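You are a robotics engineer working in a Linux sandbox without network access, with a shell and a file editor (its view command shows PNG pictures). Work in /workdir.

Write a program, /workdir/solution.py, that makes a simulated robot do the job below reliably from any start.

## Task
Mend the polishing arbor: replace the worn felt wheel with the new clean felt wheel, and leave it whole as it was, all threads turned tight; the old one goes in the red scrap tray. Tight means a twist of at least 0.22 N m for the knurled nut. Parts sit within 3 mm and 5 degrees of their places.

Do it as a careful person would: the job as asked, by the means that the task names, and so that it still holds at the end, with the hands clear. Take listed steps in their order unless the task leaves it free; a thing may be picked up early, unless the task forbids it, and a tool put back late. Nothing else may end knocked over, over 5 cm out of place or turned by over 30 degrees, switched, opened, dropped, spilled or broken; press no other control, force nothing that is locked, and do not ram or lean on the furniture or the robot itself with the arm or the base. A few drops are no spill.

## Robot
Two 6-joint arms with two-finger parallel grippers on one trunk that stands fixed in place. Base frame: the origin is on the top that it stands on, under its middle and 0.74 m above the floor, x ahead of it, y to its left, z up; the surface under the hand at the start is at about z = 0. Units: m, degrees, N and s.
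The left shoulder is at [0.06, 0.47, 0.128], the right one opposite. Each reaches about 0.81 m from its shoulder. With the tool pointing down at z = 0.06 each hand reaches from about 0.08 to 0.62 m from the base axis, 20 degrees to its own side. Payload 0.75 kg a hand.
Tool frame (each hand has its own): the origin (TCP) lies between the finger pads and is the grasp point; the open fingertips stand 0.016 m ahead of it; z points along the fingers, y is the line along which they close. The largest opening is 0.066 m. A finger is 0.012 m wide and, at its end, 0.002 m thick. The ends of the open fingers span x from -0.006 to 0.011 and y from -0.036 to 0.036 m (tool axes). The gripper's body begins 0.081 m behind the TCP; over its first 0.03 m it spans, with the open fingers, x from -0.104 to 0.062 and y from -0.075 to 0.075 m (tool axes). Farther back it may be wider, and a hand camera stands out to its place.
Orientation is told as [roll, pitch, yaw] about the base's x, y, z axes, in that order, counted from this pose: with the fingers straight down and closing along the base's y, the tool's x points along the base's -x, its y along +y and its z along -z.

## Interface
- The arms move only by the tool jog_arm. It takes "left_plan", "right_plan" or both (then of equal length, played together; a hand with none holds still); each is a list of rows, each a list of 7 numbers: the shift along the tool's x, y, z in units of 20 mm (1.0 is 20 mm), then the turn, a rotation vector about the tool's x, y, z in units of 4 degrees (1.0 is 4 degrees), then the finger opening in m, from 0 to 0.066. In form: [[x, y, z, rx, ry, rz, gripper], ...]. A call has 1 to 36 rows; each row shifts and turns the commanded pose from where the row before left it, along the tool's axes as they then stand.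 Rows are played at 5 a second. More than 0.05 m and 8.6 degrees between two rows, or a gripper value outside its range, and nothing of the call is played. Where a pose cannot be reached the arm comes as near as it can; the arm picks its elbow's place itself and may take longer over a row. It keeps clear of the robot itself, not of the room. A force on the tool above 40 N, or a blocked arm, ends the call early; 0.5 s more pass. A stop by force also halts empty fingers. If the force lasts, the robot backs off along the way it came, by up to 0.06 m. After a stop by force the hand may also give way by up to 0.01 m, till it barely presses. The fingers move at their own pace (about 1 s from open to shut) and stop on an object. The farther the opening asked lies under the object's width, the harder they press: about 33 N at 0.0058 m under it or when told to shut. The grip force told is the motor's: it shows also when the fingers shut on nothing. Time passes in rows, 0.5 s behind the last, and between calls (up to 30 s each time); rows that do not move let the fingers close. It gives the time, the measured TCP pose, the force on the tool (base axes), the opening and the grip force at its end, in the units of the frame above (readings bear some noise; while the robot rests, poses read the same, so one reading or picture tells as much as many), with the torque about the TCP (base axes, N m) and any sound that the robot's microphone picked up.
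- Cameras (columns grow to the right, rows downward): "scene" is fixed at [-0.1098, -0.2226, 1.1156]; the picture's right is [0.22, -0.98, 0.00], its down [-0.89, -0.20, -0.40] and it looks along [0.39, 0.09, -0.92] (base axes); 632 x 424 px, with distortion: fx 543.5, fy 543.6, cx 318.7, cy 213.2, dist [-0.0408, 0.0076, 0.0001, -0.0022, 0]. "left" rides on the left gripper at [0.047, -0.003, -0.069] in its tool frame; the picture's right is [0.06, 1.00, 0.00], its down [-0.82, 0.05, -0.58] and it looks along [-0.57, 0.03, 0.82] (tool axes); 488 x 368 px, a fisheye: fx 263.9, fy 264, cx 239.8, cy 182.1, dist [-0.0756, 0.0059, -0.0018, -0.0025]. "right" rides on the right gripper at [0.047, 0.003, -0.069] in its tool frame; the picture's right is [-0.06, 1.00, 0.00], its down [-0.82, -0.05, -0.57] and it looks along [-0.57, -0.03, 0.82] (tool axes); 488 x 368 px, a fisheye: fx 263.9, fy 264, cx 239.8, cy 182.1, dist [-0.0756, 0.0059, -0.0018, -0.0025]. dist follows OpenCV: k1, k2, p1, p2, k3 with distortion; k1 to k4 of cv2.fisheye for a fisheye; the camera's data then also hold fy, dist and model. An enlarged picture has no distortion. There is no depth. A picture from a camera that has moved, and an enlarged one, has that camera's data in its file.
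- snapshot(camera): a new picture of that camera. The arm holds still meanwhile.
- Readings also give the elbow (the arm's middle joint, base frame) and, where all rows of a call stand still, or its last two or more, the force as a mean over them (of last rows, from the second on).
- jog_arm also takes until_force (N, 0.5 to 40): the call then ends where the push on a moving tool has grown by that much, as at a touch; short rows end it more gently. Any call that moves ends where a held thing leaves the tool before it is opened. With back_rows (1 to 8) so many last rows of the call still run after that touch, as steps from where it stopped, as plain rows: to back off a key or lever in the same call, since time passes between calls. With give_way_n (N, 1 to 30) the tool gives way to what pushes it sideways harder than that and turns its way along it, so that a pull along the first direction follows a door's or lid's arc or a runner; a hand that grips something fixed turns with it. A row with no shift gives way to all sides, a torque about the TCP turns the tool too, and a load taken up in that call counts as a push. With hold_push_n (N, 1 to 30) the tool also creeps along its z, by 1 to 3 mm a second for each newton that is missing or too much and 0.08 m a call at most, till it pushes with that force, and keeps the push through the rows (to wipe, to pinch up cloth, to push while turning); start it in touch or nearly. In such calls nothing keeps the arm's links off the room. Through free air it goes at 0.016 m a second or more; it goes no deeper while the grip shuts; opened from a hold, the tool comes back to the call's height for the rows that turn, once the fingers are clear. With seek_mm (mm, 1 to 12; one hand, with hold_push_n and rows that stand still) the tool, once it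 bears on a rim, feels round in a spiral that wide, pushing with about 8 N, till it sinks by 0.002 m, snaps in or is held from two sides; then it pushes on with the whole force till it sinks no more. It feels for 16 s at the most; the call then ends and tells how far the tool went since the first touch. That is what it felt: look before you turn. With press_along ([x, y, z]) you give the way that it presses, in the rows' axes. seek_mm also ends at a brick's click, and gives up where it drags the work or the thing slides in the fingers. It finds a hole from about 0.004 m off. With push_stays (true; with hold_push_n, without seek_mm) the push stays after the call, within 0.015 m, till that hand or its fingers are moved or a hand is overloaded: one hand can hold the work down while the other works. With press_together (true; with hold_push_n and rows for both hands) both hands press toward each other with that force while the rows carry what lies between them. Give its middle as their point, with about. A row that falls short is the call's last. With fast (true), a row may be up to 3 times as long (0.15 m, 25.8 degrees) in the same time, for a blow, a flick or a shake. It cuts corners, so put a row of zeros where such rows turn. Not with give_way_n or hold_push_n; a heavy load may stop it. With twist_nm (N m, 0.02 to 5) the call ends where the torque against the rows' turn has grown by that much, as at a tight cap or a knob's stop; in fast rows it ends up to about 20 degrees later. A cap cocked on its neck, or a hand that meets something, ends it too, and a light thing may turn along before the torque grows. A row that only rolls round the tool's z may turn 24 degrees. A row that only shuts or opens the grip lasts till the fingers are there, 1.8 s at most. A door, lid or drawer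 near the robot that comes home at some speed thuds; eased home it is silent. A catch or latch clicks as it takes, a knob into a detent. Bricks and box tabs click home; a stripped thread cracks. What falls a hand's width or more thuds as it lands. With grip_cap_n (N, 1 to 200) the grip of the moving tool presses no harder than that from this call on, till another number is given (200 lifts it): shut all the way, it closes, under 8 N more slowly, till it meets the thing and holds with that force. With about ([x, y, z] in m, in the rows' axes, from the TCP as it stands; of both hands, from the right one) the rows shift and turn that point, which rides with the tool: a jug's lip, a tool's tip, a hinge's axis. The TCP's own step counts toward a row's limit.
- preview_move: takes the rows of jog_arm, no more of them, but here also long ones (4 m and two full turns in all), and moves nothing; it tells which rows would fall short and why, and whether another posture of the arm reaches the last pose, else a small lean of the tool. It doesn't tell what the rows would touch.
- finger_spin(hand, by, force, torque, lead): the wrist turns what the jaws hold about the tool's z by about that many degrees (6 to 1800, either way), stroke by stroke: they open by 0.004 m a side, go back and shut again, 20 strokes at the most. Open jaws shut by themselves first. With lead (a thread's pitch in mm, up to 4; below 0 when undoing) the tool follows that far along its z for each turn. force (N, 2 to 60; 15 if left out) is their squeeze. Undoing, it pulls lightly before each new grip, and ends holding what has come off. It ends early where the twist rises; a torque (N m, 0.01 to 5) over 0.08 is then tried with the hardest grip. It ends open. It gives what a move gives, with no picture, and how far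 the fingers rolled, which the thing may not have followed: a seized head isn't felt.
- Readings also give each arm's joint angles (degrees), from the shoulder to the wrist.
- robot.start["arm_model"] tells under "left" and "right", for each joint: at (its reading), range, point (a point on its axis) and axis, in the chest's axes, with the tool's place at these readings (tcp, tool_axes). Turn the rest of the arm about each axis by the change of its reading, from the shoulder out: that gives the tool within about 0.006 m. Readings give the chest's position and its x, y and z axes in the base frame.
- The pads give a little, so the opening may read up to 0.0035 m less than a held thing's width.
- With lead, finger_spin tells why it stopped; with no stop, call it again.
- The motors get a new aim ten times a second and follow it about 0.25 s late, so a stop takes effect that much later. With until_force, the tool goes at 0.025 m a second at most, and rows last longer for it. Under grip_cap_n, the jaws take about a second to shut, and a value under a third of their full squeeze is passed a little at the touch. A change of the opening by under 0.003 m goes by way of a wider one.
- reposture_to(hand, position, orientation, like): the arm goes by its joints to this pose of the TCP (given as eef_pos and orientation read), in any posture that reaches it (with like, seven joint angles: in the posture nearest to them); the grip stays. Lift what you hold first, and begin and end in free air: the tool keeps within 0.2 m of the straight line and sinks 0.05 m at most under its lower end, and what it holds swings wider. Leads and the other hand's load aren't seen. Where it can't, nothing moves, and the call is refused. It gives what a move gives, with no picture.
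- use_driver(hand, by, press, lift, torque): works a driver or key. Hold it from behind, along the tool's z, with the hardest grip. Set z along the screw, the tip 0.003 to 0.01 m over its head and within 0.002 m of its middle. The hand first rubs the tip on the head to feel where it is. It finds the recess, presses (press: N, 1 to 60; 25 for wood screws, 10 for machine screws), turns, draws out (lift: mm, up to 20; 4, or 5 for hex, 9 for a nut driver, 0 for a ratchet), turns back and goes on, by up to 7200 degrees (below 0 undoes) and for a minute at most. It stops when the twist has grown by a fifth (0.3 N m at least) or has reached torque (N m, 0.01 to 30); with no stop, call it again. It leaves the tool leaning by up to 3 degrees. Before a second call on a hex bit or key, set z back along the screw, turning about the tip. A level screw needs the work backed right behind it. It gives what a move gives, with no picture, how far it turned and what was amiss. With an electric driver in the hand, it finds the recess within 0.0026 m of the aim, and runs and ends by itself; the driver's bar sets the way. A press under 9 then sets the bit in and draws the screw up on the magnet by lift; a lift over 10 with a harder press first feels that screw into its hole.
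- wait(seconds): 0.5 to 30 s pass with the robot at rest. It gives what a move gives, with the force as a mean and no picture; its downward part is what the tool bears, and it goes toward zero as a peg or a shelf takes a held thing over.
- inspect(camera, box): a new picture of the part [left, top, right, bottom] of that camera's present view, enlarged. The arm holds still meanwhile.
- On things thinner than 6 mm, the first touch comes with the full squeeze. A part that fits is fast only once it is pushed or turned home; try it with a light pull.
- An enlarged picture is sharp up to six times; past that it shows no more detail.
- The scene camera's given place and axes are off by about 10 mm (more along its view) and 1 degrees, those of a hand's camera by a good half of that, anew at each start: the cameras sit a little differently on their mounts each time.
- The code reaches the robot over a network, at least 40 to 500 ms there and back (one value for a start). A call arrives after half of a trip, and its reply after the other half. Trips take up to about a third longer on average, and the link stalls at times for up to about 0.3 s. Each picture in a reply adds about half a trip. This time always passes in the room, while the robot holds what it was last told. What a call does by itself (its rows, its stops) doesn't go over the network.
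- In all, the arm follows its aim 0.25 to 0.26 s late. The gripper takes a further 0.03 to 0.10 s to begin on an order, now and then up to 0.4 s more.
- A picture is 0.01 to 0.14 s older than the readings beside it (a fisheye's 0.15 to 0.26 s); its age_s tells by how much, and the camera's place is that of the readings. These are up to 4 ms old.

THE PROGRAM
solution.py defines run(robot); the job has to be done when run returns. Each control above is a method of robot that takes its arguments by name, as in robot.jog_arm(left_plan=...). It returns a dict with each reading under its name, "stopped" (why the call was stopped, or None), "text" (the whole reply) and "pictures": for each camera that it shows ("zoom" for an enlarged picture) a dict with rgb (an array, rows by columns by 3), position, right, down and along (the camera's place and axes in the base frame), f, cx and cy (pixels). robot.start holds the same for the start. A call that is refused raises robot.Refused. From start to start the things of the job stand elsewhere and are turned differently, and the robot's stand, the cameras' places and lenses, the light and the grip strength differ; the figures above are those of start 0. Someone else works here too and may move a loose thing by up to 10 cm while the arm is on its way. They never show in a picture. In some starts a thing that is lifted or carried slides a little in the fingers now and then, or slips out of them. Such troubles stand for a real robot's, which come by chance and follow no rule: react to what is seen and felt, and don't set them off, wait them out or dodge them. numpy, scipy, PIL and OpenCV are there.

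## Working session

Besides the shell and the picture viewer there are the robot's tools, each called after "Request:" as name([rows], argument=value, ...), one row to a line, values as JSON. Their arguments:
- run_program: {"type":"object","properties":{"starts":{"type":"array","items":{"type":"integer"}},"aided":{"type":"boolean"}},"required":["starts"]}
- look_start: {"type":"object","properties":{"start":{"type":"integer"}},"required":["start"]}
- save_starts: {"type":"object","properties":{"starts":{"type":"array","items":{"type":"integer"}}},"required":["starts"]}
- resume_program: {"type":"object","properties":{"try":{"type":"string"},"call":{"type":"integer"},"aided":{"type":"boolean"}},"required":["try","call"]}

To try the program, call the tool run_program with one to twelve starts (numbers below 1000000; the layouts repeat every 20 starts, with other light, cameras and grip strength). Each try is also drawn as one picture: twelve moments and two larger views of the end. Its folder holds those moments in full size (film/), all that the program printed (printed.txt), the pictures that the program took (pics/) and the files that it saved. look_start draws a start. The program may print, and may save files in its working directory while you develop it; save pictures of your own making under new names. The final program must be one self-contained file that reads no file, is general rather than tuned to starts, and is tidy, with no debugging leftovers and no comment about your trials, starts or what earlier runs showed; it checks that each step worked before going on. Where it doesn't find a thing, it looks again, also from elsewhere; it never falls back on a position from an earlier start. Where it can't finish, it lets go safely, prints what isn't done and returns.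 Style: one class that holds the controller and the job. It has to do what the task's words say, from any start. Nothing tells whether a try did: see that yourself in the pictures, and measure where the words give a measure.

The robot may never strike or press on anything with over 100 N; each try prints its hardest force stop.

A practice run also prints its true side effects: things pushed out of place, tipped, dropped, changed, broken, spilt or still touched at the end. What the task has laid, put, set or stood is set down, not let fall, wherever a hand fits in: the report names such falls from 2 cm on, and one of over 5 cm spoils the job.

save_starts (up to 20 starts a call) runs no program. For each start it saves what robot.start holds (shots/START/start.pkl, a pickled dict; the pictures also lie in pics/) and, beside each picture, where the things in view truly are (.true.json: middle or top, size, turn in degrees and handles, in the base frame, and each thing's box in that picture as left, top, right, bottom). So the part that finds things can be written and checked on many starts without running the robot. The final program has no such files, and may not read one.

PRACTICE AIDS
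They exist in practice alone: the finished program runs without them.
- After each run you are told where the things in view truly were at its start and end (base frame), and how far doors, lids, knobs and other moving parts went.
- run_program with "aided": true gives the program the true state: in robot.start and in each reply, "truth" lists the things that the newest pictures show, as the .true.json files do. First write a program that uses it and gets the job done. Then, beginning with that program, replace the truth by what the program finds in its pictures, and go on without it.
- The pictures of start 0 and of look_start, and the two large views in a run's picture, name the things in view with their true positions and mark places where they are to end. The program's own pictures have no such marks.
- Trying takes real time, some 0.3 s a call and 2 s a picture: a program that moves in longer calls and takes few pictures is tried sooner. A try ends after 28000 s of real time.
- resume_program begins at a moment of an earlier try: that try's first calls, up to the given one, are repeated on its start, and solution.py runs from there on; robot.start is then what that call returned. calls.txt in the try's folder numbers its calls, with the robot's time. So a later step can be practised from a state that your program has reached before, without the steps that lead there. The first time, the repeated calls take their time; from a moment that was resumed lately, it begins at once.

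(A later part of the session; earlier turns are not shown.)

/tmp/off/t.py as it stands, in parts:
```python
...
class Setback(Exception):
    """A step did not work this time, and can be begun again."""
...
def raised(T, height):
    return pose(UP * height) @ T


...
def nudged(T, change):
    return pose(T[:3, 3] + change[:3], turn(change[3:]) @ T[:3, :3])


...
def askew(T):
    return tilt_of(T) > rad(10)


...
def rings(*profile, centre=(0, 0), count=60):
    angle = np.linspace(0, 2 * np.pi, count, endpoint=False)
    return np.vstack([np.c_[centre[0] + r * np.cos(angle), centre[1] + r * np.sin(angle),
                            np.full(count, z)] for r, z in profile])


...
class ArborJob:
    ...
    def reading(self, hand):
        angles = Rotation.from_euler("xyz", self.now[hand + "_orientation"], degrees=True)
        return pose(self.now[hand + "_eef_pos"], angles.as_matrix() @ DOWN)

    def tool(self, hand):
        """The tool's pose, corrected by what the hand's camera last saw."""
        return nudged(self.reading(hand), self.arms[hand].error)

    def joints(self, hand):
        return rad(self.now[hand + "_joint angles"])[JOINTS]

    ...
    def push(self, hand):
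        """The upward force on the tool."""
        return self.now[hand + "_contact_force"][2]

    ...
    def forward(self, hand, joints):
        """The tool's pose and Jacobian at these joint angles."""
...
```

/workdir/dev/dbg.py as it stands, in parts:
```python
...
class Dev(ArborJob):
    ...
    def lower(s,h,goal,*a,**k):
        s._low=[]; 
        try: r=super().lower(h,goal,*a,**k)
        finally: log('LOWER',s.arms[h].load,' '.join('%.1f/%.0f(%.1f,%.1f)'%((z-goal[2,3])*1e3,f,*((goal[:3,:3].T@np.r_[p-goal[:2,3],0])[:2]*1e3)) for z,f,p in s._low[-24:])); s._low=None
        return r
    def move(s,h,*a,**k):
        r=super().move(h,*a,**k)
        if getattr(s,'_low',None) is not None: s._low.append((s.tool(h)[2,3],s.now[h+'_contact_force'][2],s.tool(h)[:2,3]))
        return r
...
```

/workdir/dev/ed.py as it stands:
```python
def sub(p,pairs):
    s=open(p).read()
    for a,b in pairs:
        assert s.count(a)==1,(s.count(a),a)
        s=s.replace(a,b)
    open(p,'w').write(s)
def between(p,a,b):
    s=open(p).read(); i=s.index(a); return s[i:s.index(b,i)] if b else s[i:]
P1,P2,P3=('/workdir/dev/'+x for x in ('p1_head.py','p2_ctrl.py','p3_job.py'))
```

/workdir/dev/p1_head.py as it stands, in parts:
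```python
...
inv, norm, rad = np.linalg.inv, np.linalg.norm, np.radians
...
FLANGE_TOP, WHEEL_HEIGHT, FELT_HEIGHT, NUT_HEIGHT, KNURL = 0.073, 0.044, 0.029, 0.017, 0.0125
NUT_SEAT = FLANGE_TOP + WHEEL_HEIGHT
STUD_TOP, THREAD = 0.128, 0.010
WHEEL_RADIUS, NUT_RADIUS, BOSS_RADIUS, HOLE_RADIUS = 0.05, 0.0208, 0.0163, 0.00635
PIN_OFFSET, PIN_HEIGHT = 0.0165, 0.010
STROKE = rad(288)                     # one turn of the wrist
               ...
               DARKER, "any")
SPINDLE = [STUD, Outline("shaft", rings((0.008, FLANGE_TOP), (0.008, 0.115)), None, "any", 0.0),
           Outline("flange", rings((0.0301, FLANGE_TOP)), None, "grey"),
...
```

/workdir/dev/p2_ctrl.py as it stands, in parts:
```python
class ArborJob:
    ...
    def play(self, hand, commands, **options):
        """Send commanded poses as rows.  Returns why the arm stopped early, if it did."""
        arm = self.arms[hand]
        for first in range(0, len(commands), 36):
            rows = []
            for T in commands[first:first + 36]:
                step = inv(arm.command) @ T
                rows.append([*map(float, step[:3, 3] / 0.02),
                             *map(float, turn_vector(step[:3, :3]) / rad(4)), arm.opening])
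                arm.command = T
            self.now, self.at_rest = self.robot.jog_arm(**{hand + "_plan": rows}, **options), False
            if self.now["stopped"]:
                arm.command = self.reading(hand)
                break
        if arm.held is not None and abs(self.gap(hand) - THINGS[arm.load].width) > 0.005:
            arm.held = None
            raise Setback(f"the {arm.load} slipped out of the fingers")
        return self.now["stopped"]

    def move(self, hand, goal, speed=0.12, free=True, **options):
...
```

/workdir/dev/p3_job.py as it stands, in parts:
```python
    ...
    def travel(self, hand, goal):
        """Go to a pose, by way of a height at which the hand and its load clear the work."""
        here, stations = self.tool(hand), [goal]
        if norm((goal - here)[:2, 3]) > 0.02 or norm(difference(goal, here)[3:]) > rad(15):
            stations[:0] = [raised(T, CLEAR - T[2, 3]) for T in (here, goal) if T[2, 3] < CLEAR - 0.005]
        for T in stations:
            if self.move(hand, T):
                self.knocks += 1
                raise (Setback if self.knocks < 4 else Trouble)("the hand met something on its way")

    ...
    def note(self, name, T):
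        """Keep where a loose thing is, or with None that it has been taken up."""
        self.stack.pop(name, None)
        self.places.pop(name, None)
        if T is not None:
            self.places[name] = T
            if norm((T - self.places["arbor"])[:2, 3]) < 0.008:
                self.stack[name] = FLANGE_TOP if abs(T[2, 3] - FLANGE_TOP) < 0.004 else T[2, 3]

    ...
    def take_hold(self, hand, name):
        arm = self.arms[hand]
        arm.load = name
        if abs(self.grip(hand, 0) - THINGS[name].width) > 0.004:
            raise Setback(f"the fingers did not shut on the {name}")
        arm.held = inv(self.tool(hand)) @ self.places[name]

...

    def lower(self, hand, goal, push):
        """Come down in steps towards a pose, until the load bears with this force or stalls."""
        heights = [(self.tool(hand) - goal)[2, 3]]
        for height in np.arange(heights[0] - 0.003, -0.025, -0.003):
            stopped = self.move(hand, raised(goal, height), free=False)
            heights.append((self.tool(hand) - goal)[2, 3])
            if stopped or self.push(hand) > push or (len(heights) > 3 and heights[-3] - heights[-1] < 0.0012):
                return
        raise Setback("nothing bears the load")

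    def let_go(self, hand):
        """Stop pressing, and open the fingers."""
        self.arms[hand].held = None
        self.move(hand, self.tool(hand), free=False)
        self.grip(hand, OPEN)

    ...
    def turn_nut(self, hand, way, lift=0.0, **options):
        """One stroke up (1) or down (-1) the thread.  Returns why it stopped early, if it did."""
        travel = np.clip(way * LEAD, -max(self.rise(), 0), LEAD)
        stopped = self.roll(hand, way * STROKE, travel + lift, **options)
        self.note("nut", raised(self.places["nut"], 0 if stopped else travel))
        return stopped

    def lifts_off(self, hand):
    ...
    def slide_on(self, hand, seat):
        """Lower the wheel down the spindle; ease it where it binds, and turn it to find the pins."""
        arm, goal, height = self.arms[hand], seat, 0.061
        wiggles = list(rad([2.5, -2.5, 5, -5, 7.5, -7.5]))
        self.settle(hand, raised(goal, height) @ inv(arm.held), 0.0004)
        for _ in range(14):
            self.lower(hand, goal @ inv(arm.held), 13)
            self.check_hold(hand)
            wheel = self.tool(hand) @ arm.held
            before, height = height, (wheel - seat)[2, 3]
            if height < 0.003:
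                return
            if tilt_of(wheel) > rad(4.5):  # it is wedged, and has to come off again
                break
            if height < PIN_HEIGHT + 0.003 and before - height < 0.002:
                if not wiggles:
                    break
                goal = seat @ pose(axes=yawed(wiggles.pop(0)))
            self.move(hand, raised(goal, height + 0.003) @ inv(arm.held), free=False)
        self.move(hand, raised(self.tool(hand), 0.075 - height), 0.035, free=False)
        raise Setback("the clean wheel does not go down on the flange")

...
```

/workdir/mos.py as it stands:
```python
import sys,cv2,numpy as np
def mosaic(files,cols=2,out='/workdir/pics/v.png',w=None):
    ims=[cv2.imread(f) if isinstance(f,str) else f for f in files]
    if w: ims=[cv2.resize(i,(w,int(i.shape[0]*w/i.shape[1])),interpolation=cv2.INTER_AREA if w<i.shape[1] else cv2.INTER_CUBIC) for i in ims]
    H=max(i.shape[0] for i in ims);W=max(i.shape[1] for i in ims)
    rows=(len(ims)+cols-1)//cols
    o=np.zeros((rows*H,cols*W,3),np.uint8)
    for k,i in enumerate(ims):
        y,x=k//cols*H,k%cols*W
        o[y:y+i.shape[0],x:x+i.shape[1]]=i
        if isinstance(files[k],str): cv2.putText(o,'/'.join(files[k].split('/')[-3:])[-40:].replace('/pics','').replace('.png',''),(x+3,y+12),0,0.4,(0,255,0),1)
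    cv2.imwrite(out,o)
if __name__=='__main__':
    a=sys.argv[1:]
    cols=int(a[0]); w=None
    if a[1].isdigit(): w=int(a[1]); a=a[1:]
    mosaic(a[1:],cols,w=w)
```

```bash
cd /workdir/dev; python3 - <<'EOF'
from ed import *
sub(P1,[("STUD_TOP, THREAD = 0.128, 0.010\n","STUD_TOP, THREAD = 0.128, 0.010\nSHAFT_HEIGHT = 0.042                  # of the thick part of the spindle, over the flange\n"),
("rings((0.008, FLANGE_TOP), (0.008, 0.115))","rings((0.008, FLANGE_TOP), (0.008, FLANGE_TOP + SHAFT_HEIGHT))")])
sub(P2,[('''        arm = self.arms[hand]
        for first in range(0, len(commands), 36):''','''        arm, stopped = self.arms[hand], None
        for first in range(0, len(commands), 36):'''),
('''            if self.now["stopped"]:
                arm.command = self.reading(hand)
                break
''','''            if self.now["stopped"]:
                arm.command, stopped = self.reading(hand), self.now["stopped"]
                break
            if "out of reach" in self.now["text"]:  # the rows end there, and the arm holds its pose
                lead = self.forward(hand, self.joints(hand))[1] @ arm.sag
                arm.command, stopped = nudged(self.reading(hand), lead), "out of reach"
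                break
'''),
('''        return self.now["stopped"]
''','''        return stopped
''')])
sub(P3,[(between(P3,"    def lower(self","    def let_go"),'''    def lower(self, hand, goal, push, clearance=0.008):
        """Come down in steps towards a pose, until the load bears with this force or stalls.

        Down to clearance over that pose, the load is taken to touch nothing.
        """
        heights = [(self.tool(hand) - goal)[2, 3]]
        for height in np.arange(heights[0] - 0.003, -0.025, -0.003):
            stopped = self.move(hand, raised(goal, height), free=height > clearance)
            heights.append((self.tool(hand) - goal)[2, 3])
            stalled = len(heights) > 3 and heights[-3] - heights[-1] < 0.0012
            if stopped or self.push(hand) > (5 if stalled else push):
                return
        raise Setback("nothing bears the load")

'''),
("self.lower(hand, goal @ inv(arm.held), 13)","self.lower(hand, goal @ inv(arm.held), 13, SHAFT_HEIGHT + 0.002)"),
("            self.move(hand, raised(goal, height + 0.003) @ inv(arm.held), free=False)\n",
 "            back = 0.012 if height > SHAFT_HEIGHT - 0.004 else 0.003\n            self.move(hand, raised(goal, height + back) @ inv(arm.held), free=False)\n"),
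('"the hand met something on its way"','"the hand was stopped on its way"'),
])
EOF
cd /workdir/runs; grep -n -v "^   fit\|^CREEP" 040_start18/log.txt | awk '/slipped|INJECT/{f=1} f' | cut -c1-260 | head -40
```

```text
230:Setback: the nut slipped out of the fingers.
231:RECOVER
232:== saved recover102 at call 102
233:#104 160s jog_ar l 3  [253.8  22.3 184.7] [-0.2, -1.6, 81.9] F [-0.7, 3.6, -4.7] M -0.01 g 0.066 0.0 
234:#105 161s jog_ar l 5  [253.7  22.4 226.1] [-0.2, -1.5, 82.0] F [-6.4, 13.4, -7.2] M 0.03 g 0.066 0.0 
338:NOTE nut [253.6  24.4 123.4] tilt 32.8 yaw 130.6 stack 
339:#116 190s jog_ar l 28  [253.   23.5 191.4] [1.1, 0.1, -62.0] F [5.7, -14.3, 4.1] M 0.01 g 0.066 0.0 
345:#121 195s jog_ar l 2  [253.2  24.4 210.2] [1.6, 0.3, -62.1] F [-5.9, 12.4, -4.5] M 0.0 g 0.066 0.2 
351:Setback: the hand's camera does not show the arbor.
352:RECOVER
353:== saved recover124 at call 124
354:#125 198s jog_ar l 2  [254.5  23.6 173.4] [-0.1, 0.1, -66.5] F [6.2, -14.4, 2.8] M -0.02 g 0.066 0.0 
360:#129 202s jog_ar l 2  [253.7  24.5 212.6] [0.1, 0.1, -66.4] F [-4.9, 11.8, -5.9] M -0.04 g 0.066 0.1 
366:Setback: the hand's camera does not show the arbor.
367:RECOVER
368:== saved recover132 at call 132
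369:#133 206s jog_ar l 2  [253.4  23.  174.1] [-0.2, 0.1, -66.4] F [5.6, -15.6, 3.5] M 0.02 g 0.066 0.0 
375:#137 210s jog_ar l 2  [253.   25.6 211.9] [-0.1, 0.1, -66.4] F [-5.3, 12.1, -5.5] M 0.0 g 0.066 0.0 
381:Setback: the hand's camera does not show the arbor.
382:RECOVER
383:== saved recover140 at call 140
384:#141 213s jog_ar l 2  [254.2  23.8 174.1] [0.0, -0.1, -66.8] F [6.8, -14.8, 3.4] M 0.0 g 0.066 0.0 
390:#145 217s jog_ar l 2  [253.3  25.5 213.1] [0.2, -0.2, -66.3] F [-5.3, 13.0, -5.4] M -0.05 g 0.066 0.0 
396:Setback: the hand's camera does not show the arbor.
397:RECOVER
398:== saved recover148 at call 148
399:#149 221s jog_ar l 2  [254.5  23.9 175.8] [0.0, 0.2, -66.8] F [3.7, -5.5, 3.7] M 0.0 g 0.066 0.0 
405:#153 224s jog_ar l 2  [254.2  24.5 211.8] [0.0, -0.3, -66.2] F [-5.0, 12.2, -4.9] M -0.03 g 0.066 0.0 
411:Setback: the hand's camera does not show the arbor.
412:RECOVER
413:== saved recover156 at call 156
414:#157 228s jog_ar l 2  [253.6  24.3 174.5] [0.0, 0.4, -66.4] F [6.1, -14.9, 4.0] M 0.05 g 0.066 0.2 
420:#161 232s jog_ar l 2  [253.3  24.9 212.8] [0.0, -0.3, -66.8] F [-5.2, 12.1, -6.2] M 0.02 g 0.066 0.0 
426:Setback: the hand's camera does not show the arbor.
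427:RECOVER
428:== saved recover164 at call 164
429:#165 235s jog_ar l 2  [253.7  23.5 174.2] [-0.1, 0.3, -66.5] F [5.9, -14.0, 3.0] M 0.0 g 0.066 0.1 
435:#169 239s jog_ar l 2  [254.2  25.2 210.7] [0.2, -0.1, -66.4] F [-5.2, 11.4, -4.7] M -0.03 g 0.066 0.0 
441:Setback: the hand's camera does not show the arbor.
442:RECOVER
```

```bash
cd /workdir/runs/040_start18; ls v1[01]*png v12[03]*.png; python3 ../../mos.py 3 520 $(ls v10[6-9]*.png v11[0-9]*.png v120*.png | head -9); sed -n 222,230p log.txt | cut -c1-200
```

```text
v107_left.png
v108_left.png
v109_left.png
v110_left.png
v111_left.png
v112_left.png
v113_left.png
v114_left.png
v115_left.png
v119_left.png
v120_left.png
v123_left.png
   fit v94 0.50 boss:0.08 face:0.90 fill 0.99 moved mm   0.0  -0.0   0.0 deg   0.0   0.0   1.9
NOTE nut [256.5  20.4 126.4] tilt 0.5 yaw 0.4 stack 
#95 147s jog_ar l 2  [256.8  19.3 147.9] [-1.0, 0.9, 153.9] F [-1.3, 1.3, 1.7] M -0.03 g 0.0552 0.1 
#99 151s jog_ar l 3  [257.4  19.5 148. ] [-1.3, 0.8, 154.3] F [1.1, -4.9, 0.8] M -0.03 g 0.0412 32.4 
#100 154s jog_ar l 14  [256.   20.3 151.6] [-0.9, -1.2, 81.7] F [2.4, -4.0, -3.7] M 0.01 g 0.0412 33.0 
NOTE nut [256.5  20.4 127.8] tilt 0.5 yaw 0.4 stack 
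PULL True 7.3/-6
#102 157s jog_ar l 3  [254.9  22.3 185. ] [-0.5, -1.6, 81.9] F [-2.8, 7.2, -4.3] M 0.0 g 0.0 25.6 stopped in row 3 (left hand): the held thing left the tool; the commanded pose is now the measured one
Setback: the nut slipped out of the fingers.
```

View /workdir/pics/v.png

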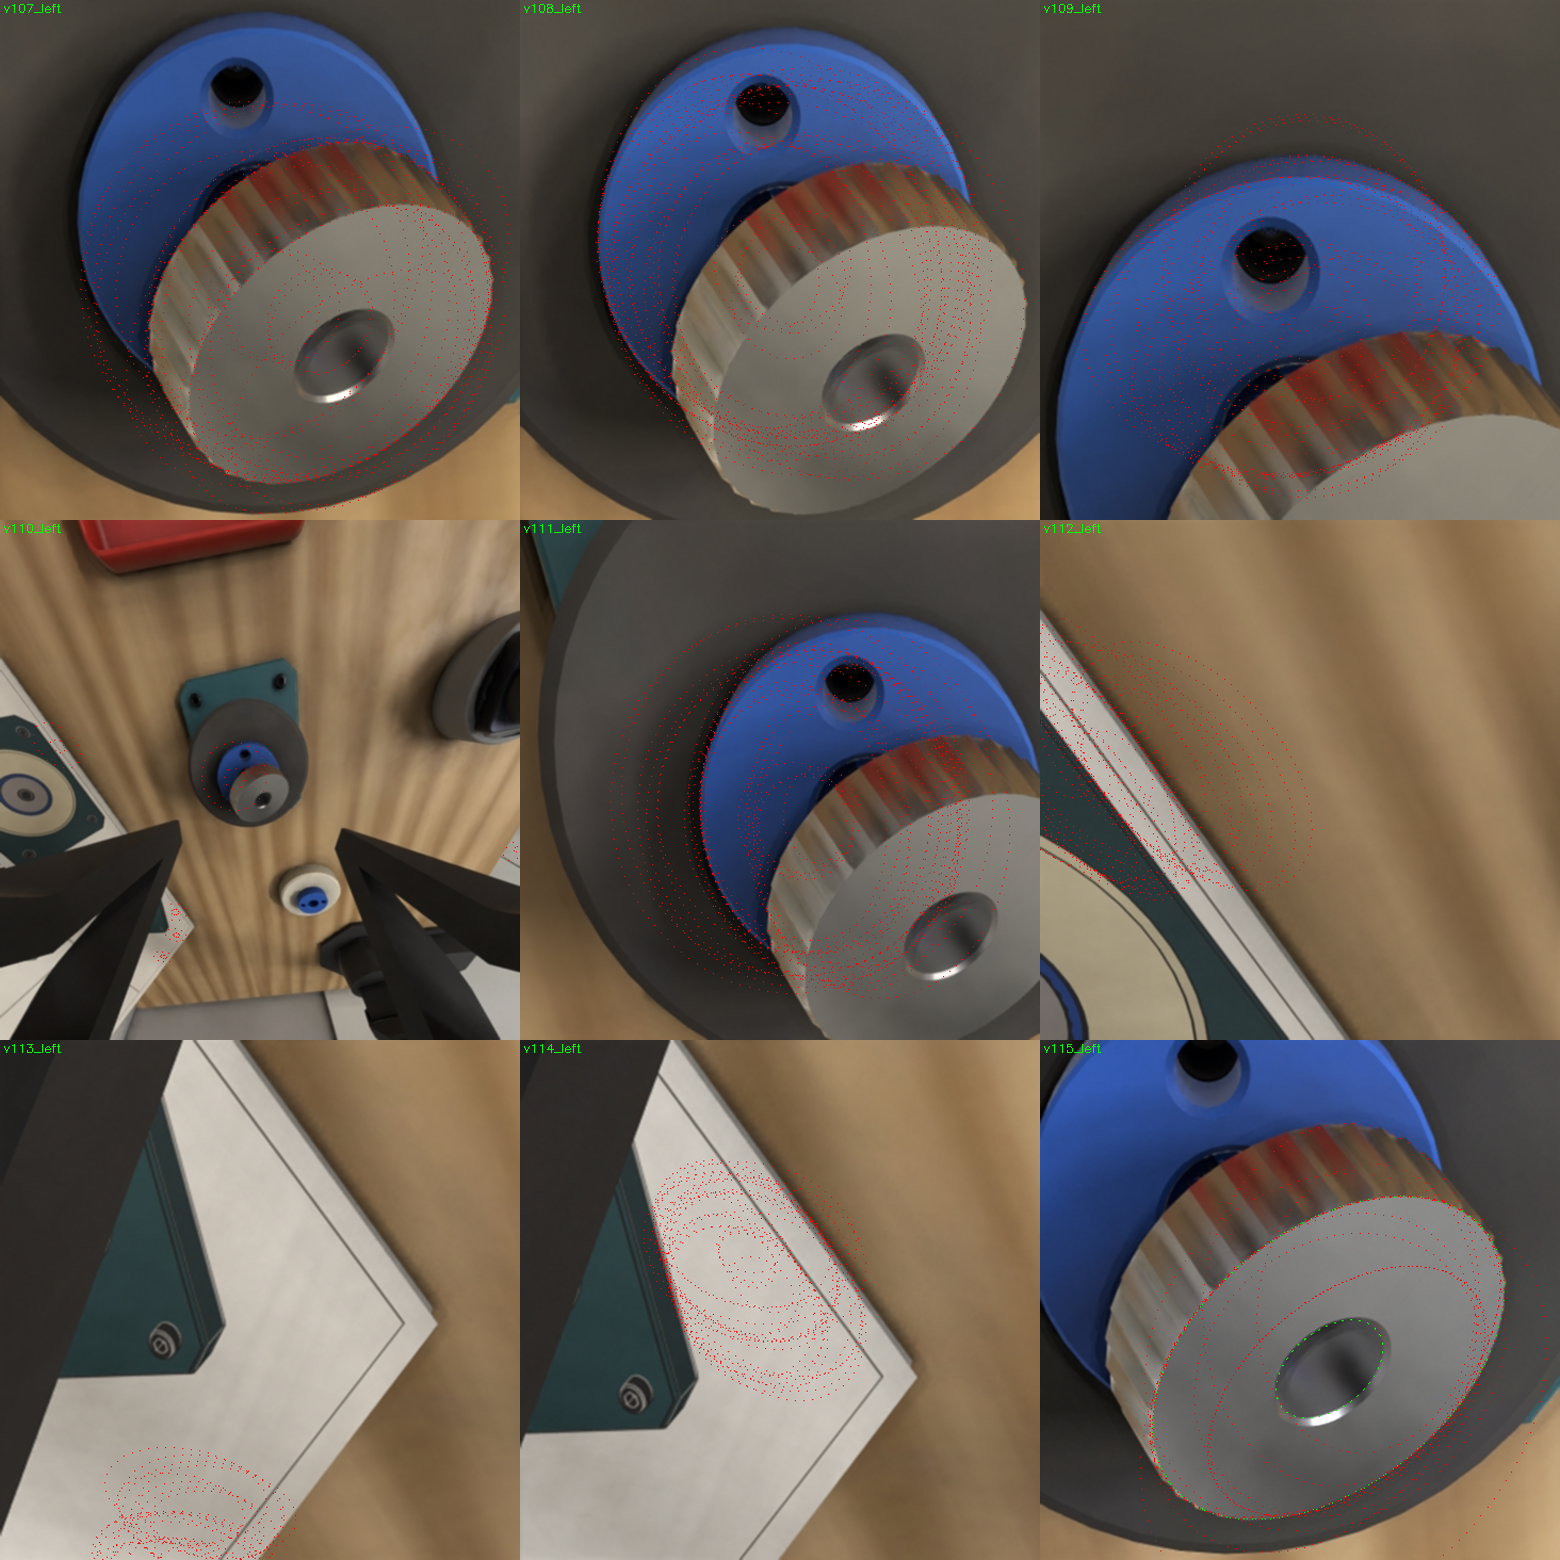

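```bash
cd /workdir/dev; python3 - <<'EOF'
from ed import *
sub(P3,[('''[:2, 3]) < 0.008:
                self.stack''','''[:2, 3]) < 0.008 and not askew(T):
                self.stack''')])
EOF
cd /workdir/runs; grep -n -v "^   fit\|^CREEP" 040_start11/log.txt | awk '/slipped|INJECT/{f=1} f' | grep -v "^[0-9]*:#" | cut -c1-200 | head -70; tail -5 040_start11/printed.txt
```

```text
230:INJECT nut at [-75.  67. 190.] tilt 0
233:Setback: dropped on purpose.
234:RECOVER
235:== saved recover95 at call 95
251:NOTE nut [133.9 147.2  -3. ] tilt 1.0 yaw -1.6  
252:   TRUTH [{'name': 'knurled nut', 'centre': [0.123, 0.136, 0.009], 'size': [0.042, 0.042, 0.017], 'yaw': -118.0, 'tilt': 0, 'foot_top_z': [0.0, 0.017]}]
268:NOTE nut [140.6 140.8  -2.1] tilt 1.5 yaw -1.7  
269:   TRUTH [{'name': 'knurled nut', 'centre': [0.123, 0.136, 0.009], 'size': [0.042, 0.042, 0.017], 'yaw': -118.0, 'tilt': 0, 'foot_top_z': [0.0, 0.017]}]
284:NOTE nut [141.4 140.1  -1.1] tilt 2.1 yaw -2.5  
285:   TRUTH [{'name': 'knurled nut', 'centre': [0.123, 0.136, 0.009], 'size': [0.042, 0.042, 0.017], 'yaw': -118.0, 'tilt': 0, 'foot_top_z': [0.0, 0.017]}]
300:NOTE nut [142.  139.    0.6] tilt 2.9 yaw -2.8  
301:   TRUTH [{'name': 'knurled nut', 'centre': [0.123, 0.136, 0.009], 'size': [0.042, 0.042, 0.017], 'yaw': -118.0, 'tilt': 0, 'foot_top_z': [0.0, 0.017]}]
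306:INJECT nut at [-96.  50. 190.] tilt 0
309:Setback: dropped on purpose.
310:RECOVER
311:== saved recover121 at call 121
353:NOTE nut [365.8  73.3  20. ] tilt 41.5 yaw 15.3  UPTURNED
354:   TRUTH [{'name': 'knurled nut', 'centre': [0.101, 0.181, 0.009], 'size': [0.042, 0.042, 0.017], 'yaw': 159.0, 'tilt': 180, 'foot_top_z': [0.0, 0.017]}]
370:NOTE nut [336.8  71.4  93.5] tilt 61.6 yaw 12.8  
371:   TRUTH [{'name': 'knurled nut', 'centre': [0.101, 0.181, 0.009], 'size': [0.042, 0.042, 0.017], 'yaw': 159.0, 'tilt': 180, 'foot_top_z': [0.0, 0.017]}]
387:NOTE nut [374.5  67.   23.6] tilt 64.1 yaw 10.3  UPTURNED
388:   TRUTH [{'name': 'knurled nut', 'centre': [0.101, 0.181, 0.009], 'size': [0.042, 0.042, 0.017], 'yaw': 159.0, 'tilt': 180, 'foot_top_z': [0.0, 0.017]}]
404:NOTE nut [394.3  61.6 -24.4] tilt 66.5 yaw 15.3  UPTURNED
405:   TRUTH [{'name': 'knurled nut', 'centre': [0.101, 0.181, 0.009], 'size': [0.042, 0.042, 0.017], 'yaw': 159.0, 'tilt': 180, 'foot_top_z': [0.0, 0.017]}]
406:Setback: the nut has to be taken another way.
407:RECOVER
408:== saved recover143 at call 143
423:NOTE nut [356.6  62.3  54. ] tilt 62.4 yaw 17.0  UPTURNED
424:   TRUTH [{'name': 'knurled nut', 'centre': [0.101, 0.181, 0.009], 'size': [0.042, 0.042, 0.017], 'yaw': 159.0, 'tilt': 180, 'foot_top_z': [0.0, 0.017]}]
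441:NOTE nut [377.7  65.7  17.8] tilt 62.9 yaw 14.5  UPTURNED
442:   TRUTH [{'name': 'knurled nut', 'centre': [0.101, 0.181, 0.009], 'size': [0.042, 0.042, 0.017], 'yaw': 159.0, 'tilt': 180, 'foot_top_z': [0.0, 0.017]}]
457:NOTE nut [377.6  64.9  18.3] tilt 63.5 yaw 23.4  UPTURNED
458:   TRUTH [{'name': 'knurled nut', 'centre': [0.101, 0.181, 0.009], 'size': [0.042, 0.042, 0.017], 'yaw': 159.0, 'tilt': 180, 'foot_top_z': [0.0, 0.017]}]
473:NOTE nut [394.   64.3  -9.9] tilt 55.7 yaw 24.2  UPTURNED
474:   TRUTH [{'name': 'knurled nut', 'centre': [0.101, 0.181, 0.009], 'size': [0.042, 0.042, 0.017], 'yaw': 159.0, 'tilt': 180, 'foot_top_z': [0.0, 0.017]}]
488:NOTE nut [381.   65.5  10.7] tilt 65.4 yaw 30.9  UPTURNED
489:   TRUTH [{'name': 'knurled nut', 'centre': [0.101, 0.181, 0.009], 'size': [0.042, 0.042, 0.017], 'yaw': 159.0, 'tilt': 180, 'foot_top_z': [0.0, 0.017]}]
503:NOTE nut [343.3  62.6  86.3] tilt 63.6 yaw 8.6  
504:   TRUTH [{'name': 'knurled nut', 'centre': [0.101, 0.181, 0.009], 'size': [0.042, 0.042, 0.017], 'yaw': 159.0, 'tilt': 180, 'foot_top_z': [0.0, 0.017]}]
520:NOTE nut [393.4  51.4 -17.9] tilt 63.5 yaw 10.5  UPTURNED
521:   TRUTH [{'name': 'knurled nut', 'centre': [0.101, 0.181, 0.009], 'size': [0.042, 0.042, 0.017], 'yaw': 159.0, 'tilt': 180, 'foot_top_z': [0.0, 0.017]}]
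537:NOTE nut [394.   51.3 -18.4] tilt 63.6 yaw 12.4  UPTURNED
538:   TRUTH [{'name': 'knurled nut', 'centre': [0.101, 0.181, 0.009], 'size': [0.042, 0.042, 0.017], 'yaw': 159.0, 'tilt': 180, 'foot_top_z': [0.0, 0.017]}]
553:NOTE nut [379.3  46.3   1.2] tilt 55.9 yaw 26.6  
554:   TRUTH [{'name': 'knurled nut', 'centre': [0.101, 0.181, 0.009], 'size': [0.042, 0.042, 0.017], 'yaw': 159.0, 'tilt': 180, 'foot_top_z': [0.0, 0.017]}]
569:NOTE nut [382.3  56.2  10.5] tilt 58.8 yaw 54.0  UPTURNED
570:   TRUTH [{'name': 'knurled nut', 'centre': [0.101, 0.181, 0.009], 'size': [0.042, 0.042, 0.017], 'yaw': 159.0, 'tilt': 180, 'foot_top_z': [0.0, 0.017]}]
571:Setback: the hand could not be brought to the nut.
572:RECOVER
573:== saved recover179 at call 179
587:NOTE nut [383.4  57.2   9.4] tilt 64.0 yaw 25.7  UPTURNED
588:   TRUTH [{'name': 'knurled nut', 'centre': [0.101, 0.181, 0.009], 'size': [0.042, 0.042, 0.017], 'yaw': 159.0, 'tilt': 180, 'foot_top_z': [0.0, 0.017]}]
603:NOTE nut [391.8  57.3   3.5] tilt 56.5 yaw 21.0  UPTURNED
604:   TRUTH [{'name': 'knurled nut', 'centre': [0.101, 0.181, 0.009], 'size': [0.042, 0.042, 0.017], 'yaw': 159.0, 'tilt': 180, 'foot_top_z': [0.0, 0.017]}]
619:NOTE nut [353.6  54.   41.2] tilt 47.6 yaw 19.7  
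620:   TRUTH [{'name': 'knurled nut', 'centre': [0.101, 0.181, 0.009], 'size': [0.042, 0.042, 0.017], 'yaw': 159.0, 'tilt': 180, 'foot_top_z': [0.0, 0.017]}]
687:NOTE nut [322.9  52.6 133.3] tilt 64.7 yaw 33.9  
688:   TRUTH [{'name': 'knurled nut', 'centre': [0.101, 0.181, 0.009], 'size': [0.042, 0.042, 0.017], 'yaw': 159.0, 'tilt': 180, 'foot_top_z': [0.0, 0.017]}]
704:NOTE nut [365.9  51.9  49.3] tilt 63.5 yaw 41.0  UPTURNED
705:   TRUTH [{'name': 'knurled nut', 'centre': [0.101, 0.181, 0.009], 'size': [0.042, 0.042, 0.017], 'yaw': 159.0, 'tilt': 180, 'foot_top_z': [0.0, 0.017]}]
721:NOTE nut [380.6  53.2  21.1] tilt 64.1 yaw 17.9  UPTURNED
722:   TRUTH [{'name': 'knurled nut', 'centre': [0.101, 0.181, 0.009], 'size': [0.042, 0.042, 0.017], 'yaw': 159.0, 'tilt': 180, 'foot_top_z': [0.0, 0.017]}]
737:NOTE nut [384.8  56.   13.2] tilt 64.4 yaw 46.8  UPTURNED
738:   TRUTH [{'name': 'knurled nut', 'centre': [0.101, 0.181, 0.009], 'size': [0.042, 0.042, 0.017], 'yaw': 159.0, 'tilt': 180, 'foot_top_z': [0.0, 0.017]}]
753:NOTE nut [394.5  56.1   4.4] tilt 55.2 yaw 51.1  UPTURNED
754:   TRUTH [{'name': 'knurled nut', 'centre': [0.101, 0.181, 0.009], 'size': [0.042, 0.042, 0.017], 'yaw': 159.0, 'tilt': 180, 'foot_top_z': [0.0, 0.017]}]
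769:NOTE nut [388.1  56.4  14.6] tilt 46.0 yaw 51.2  UPTURNED
770:   TRUTH [{'name': 'knurled nut', 'centre': [0.101, 0.181, 0.009], 'size': [0.042, 0.042, 0.017], 'yaw': 159.0, 'tilt': 180, 'foot_top_z': [0.0, 0.017]}]
773:Setback: the fingers did not shut on the nut.
774:RECOVER
Setback: the nut does not lie in the open.
Setback: the nut does not lie in the open.
Setback: the nut does not lie in the open.
Setback: the nut does not lie in the open.
Stopped: there were too many setbacks. Not done: take off the nut; put the worn wheel in the tray; mount the clean wheel; put on the nut and tighten it.
```

```bash
cd /workdir/runs/040_start11; sed -n '311,372p' log.txt | grep -v "^CREEP" | awk '/^   fit/{ if ($3>0.45) print; next} {print}' | cut -c1-190; python3 ../../mos.py 3 420 $(ls v12[5-9]*.png v13[0-9]*.png v14[0-3]*.png | head -9); grep -n "NOTE nut" log.txt | tail -4; tail -22 log.txt | grep -v "^   fit" | cut -c1-150 | head -5
```

```text
== saved recover121 at call 121
#123 217s jog_ar l 3  [112.6 129.1 194. ] [-0.5, -17.4, -78.7] F [0.5, -1.6, 1.6] M -0.02 g 0.0654 0.0 
#124 218s jog_ar l 5  [112.6 128.5 234.4] [-0.6, -17.6, -78.9] F [-0.5, -0.8, -4.8] M -0.01 g 0.0654 0.0 
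   fit v127 0.90 hole:0.82 face:0.93 fill 0.92 moved mm   0.9  -0.9 -10.3 deg   0.4  -1.9   5.1
   fit v129 0.67 boss:0.89 face:0.50 fill 1.00 moved mm  -1.9  -5.0   2.5 deg   1.1  16.1  -5.7
NOTE nut [365.8  73.3  20. ] tilt 41.5 yaw 15.3  UPTURNED
   TRUTH [{'name': 'knurled nut', 'centre': [0.101, 0.181, 0.009], 'size': [0.042, 0.042, 0.017], 'yaw': 159.0, 'tilt': 180, 'foot_top_z': [0.0, 0.017]}]
#130 230s jog_ar l 16  [368.8  70.3 193.7] [2.1, -8.9, -0.3] F [-7.8, 11.6, -5.4] M -0.07 g 0.0654 0.1 
#131 232s jog_ar l 5  [370.   69.8 107.8] [2.7, -9.0, 0.0] F [0.2, -0.1, 2.4] M 0.04 g 0.0654 0.1 
   fit v133 0.52 hole:0.46 face:0.55 fill 0.93 moved mm -29.0  -1.9  73.5 deg  -1.4  20.2  -1.3
NOTE nut [336.8  71.4  93.5] tilt 61.6 yaw 12.8  
   TRUTH [{'name': 'knurled nut', 'centre': [0.101, 0.181, 0.009], 'size': [0.042, 0.042, 0.017], 'yaw': 159.0, 'tilt': 180, 'foot_top_z': [0.0, 0.017]}]
#134 237s jog_ar l 5  [371.7  68.7 187. ] [3.0, -8.9, -0.1] F [-5.9, 9.5, -5.0] M -0.01 g 0.0654 0.1 
3396:NOTE nut [ 81.6 198.9  -1.1] tilt 0.8 yaw -159.6  
3412:NOTE nut [ 80.9 198.5  -0.5] tilt 0.7 yaw -159.6  
3433:NOTE nut [ 80.3 199.   -1.1] tilt 0.3 yaw -150.0  
3450:NOTE nut [ 81.5 199.7  -1. ] tilt 0.8 yaw -151.2  
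NOTE nut [ 81.5 199.7  -1. ] tilt 0.8 yaw -151.2  
   TRUTH [{'name': 'knurled nut', 'centre': [0.071, 0.19, 0.009], 'size': [0.042, 0.042, 0.017], 'yaw': 42.0, 'tilt': 0, 'foot_top_z': [0.0, 0.017]}]
Setback: the nut does not lie in the open.
Stopped: there were too many setbacks. Not done: take off the nut; put the worn wheel in the tray; mount the clean wheel; put on the nut and tighten i
STEP recover
```

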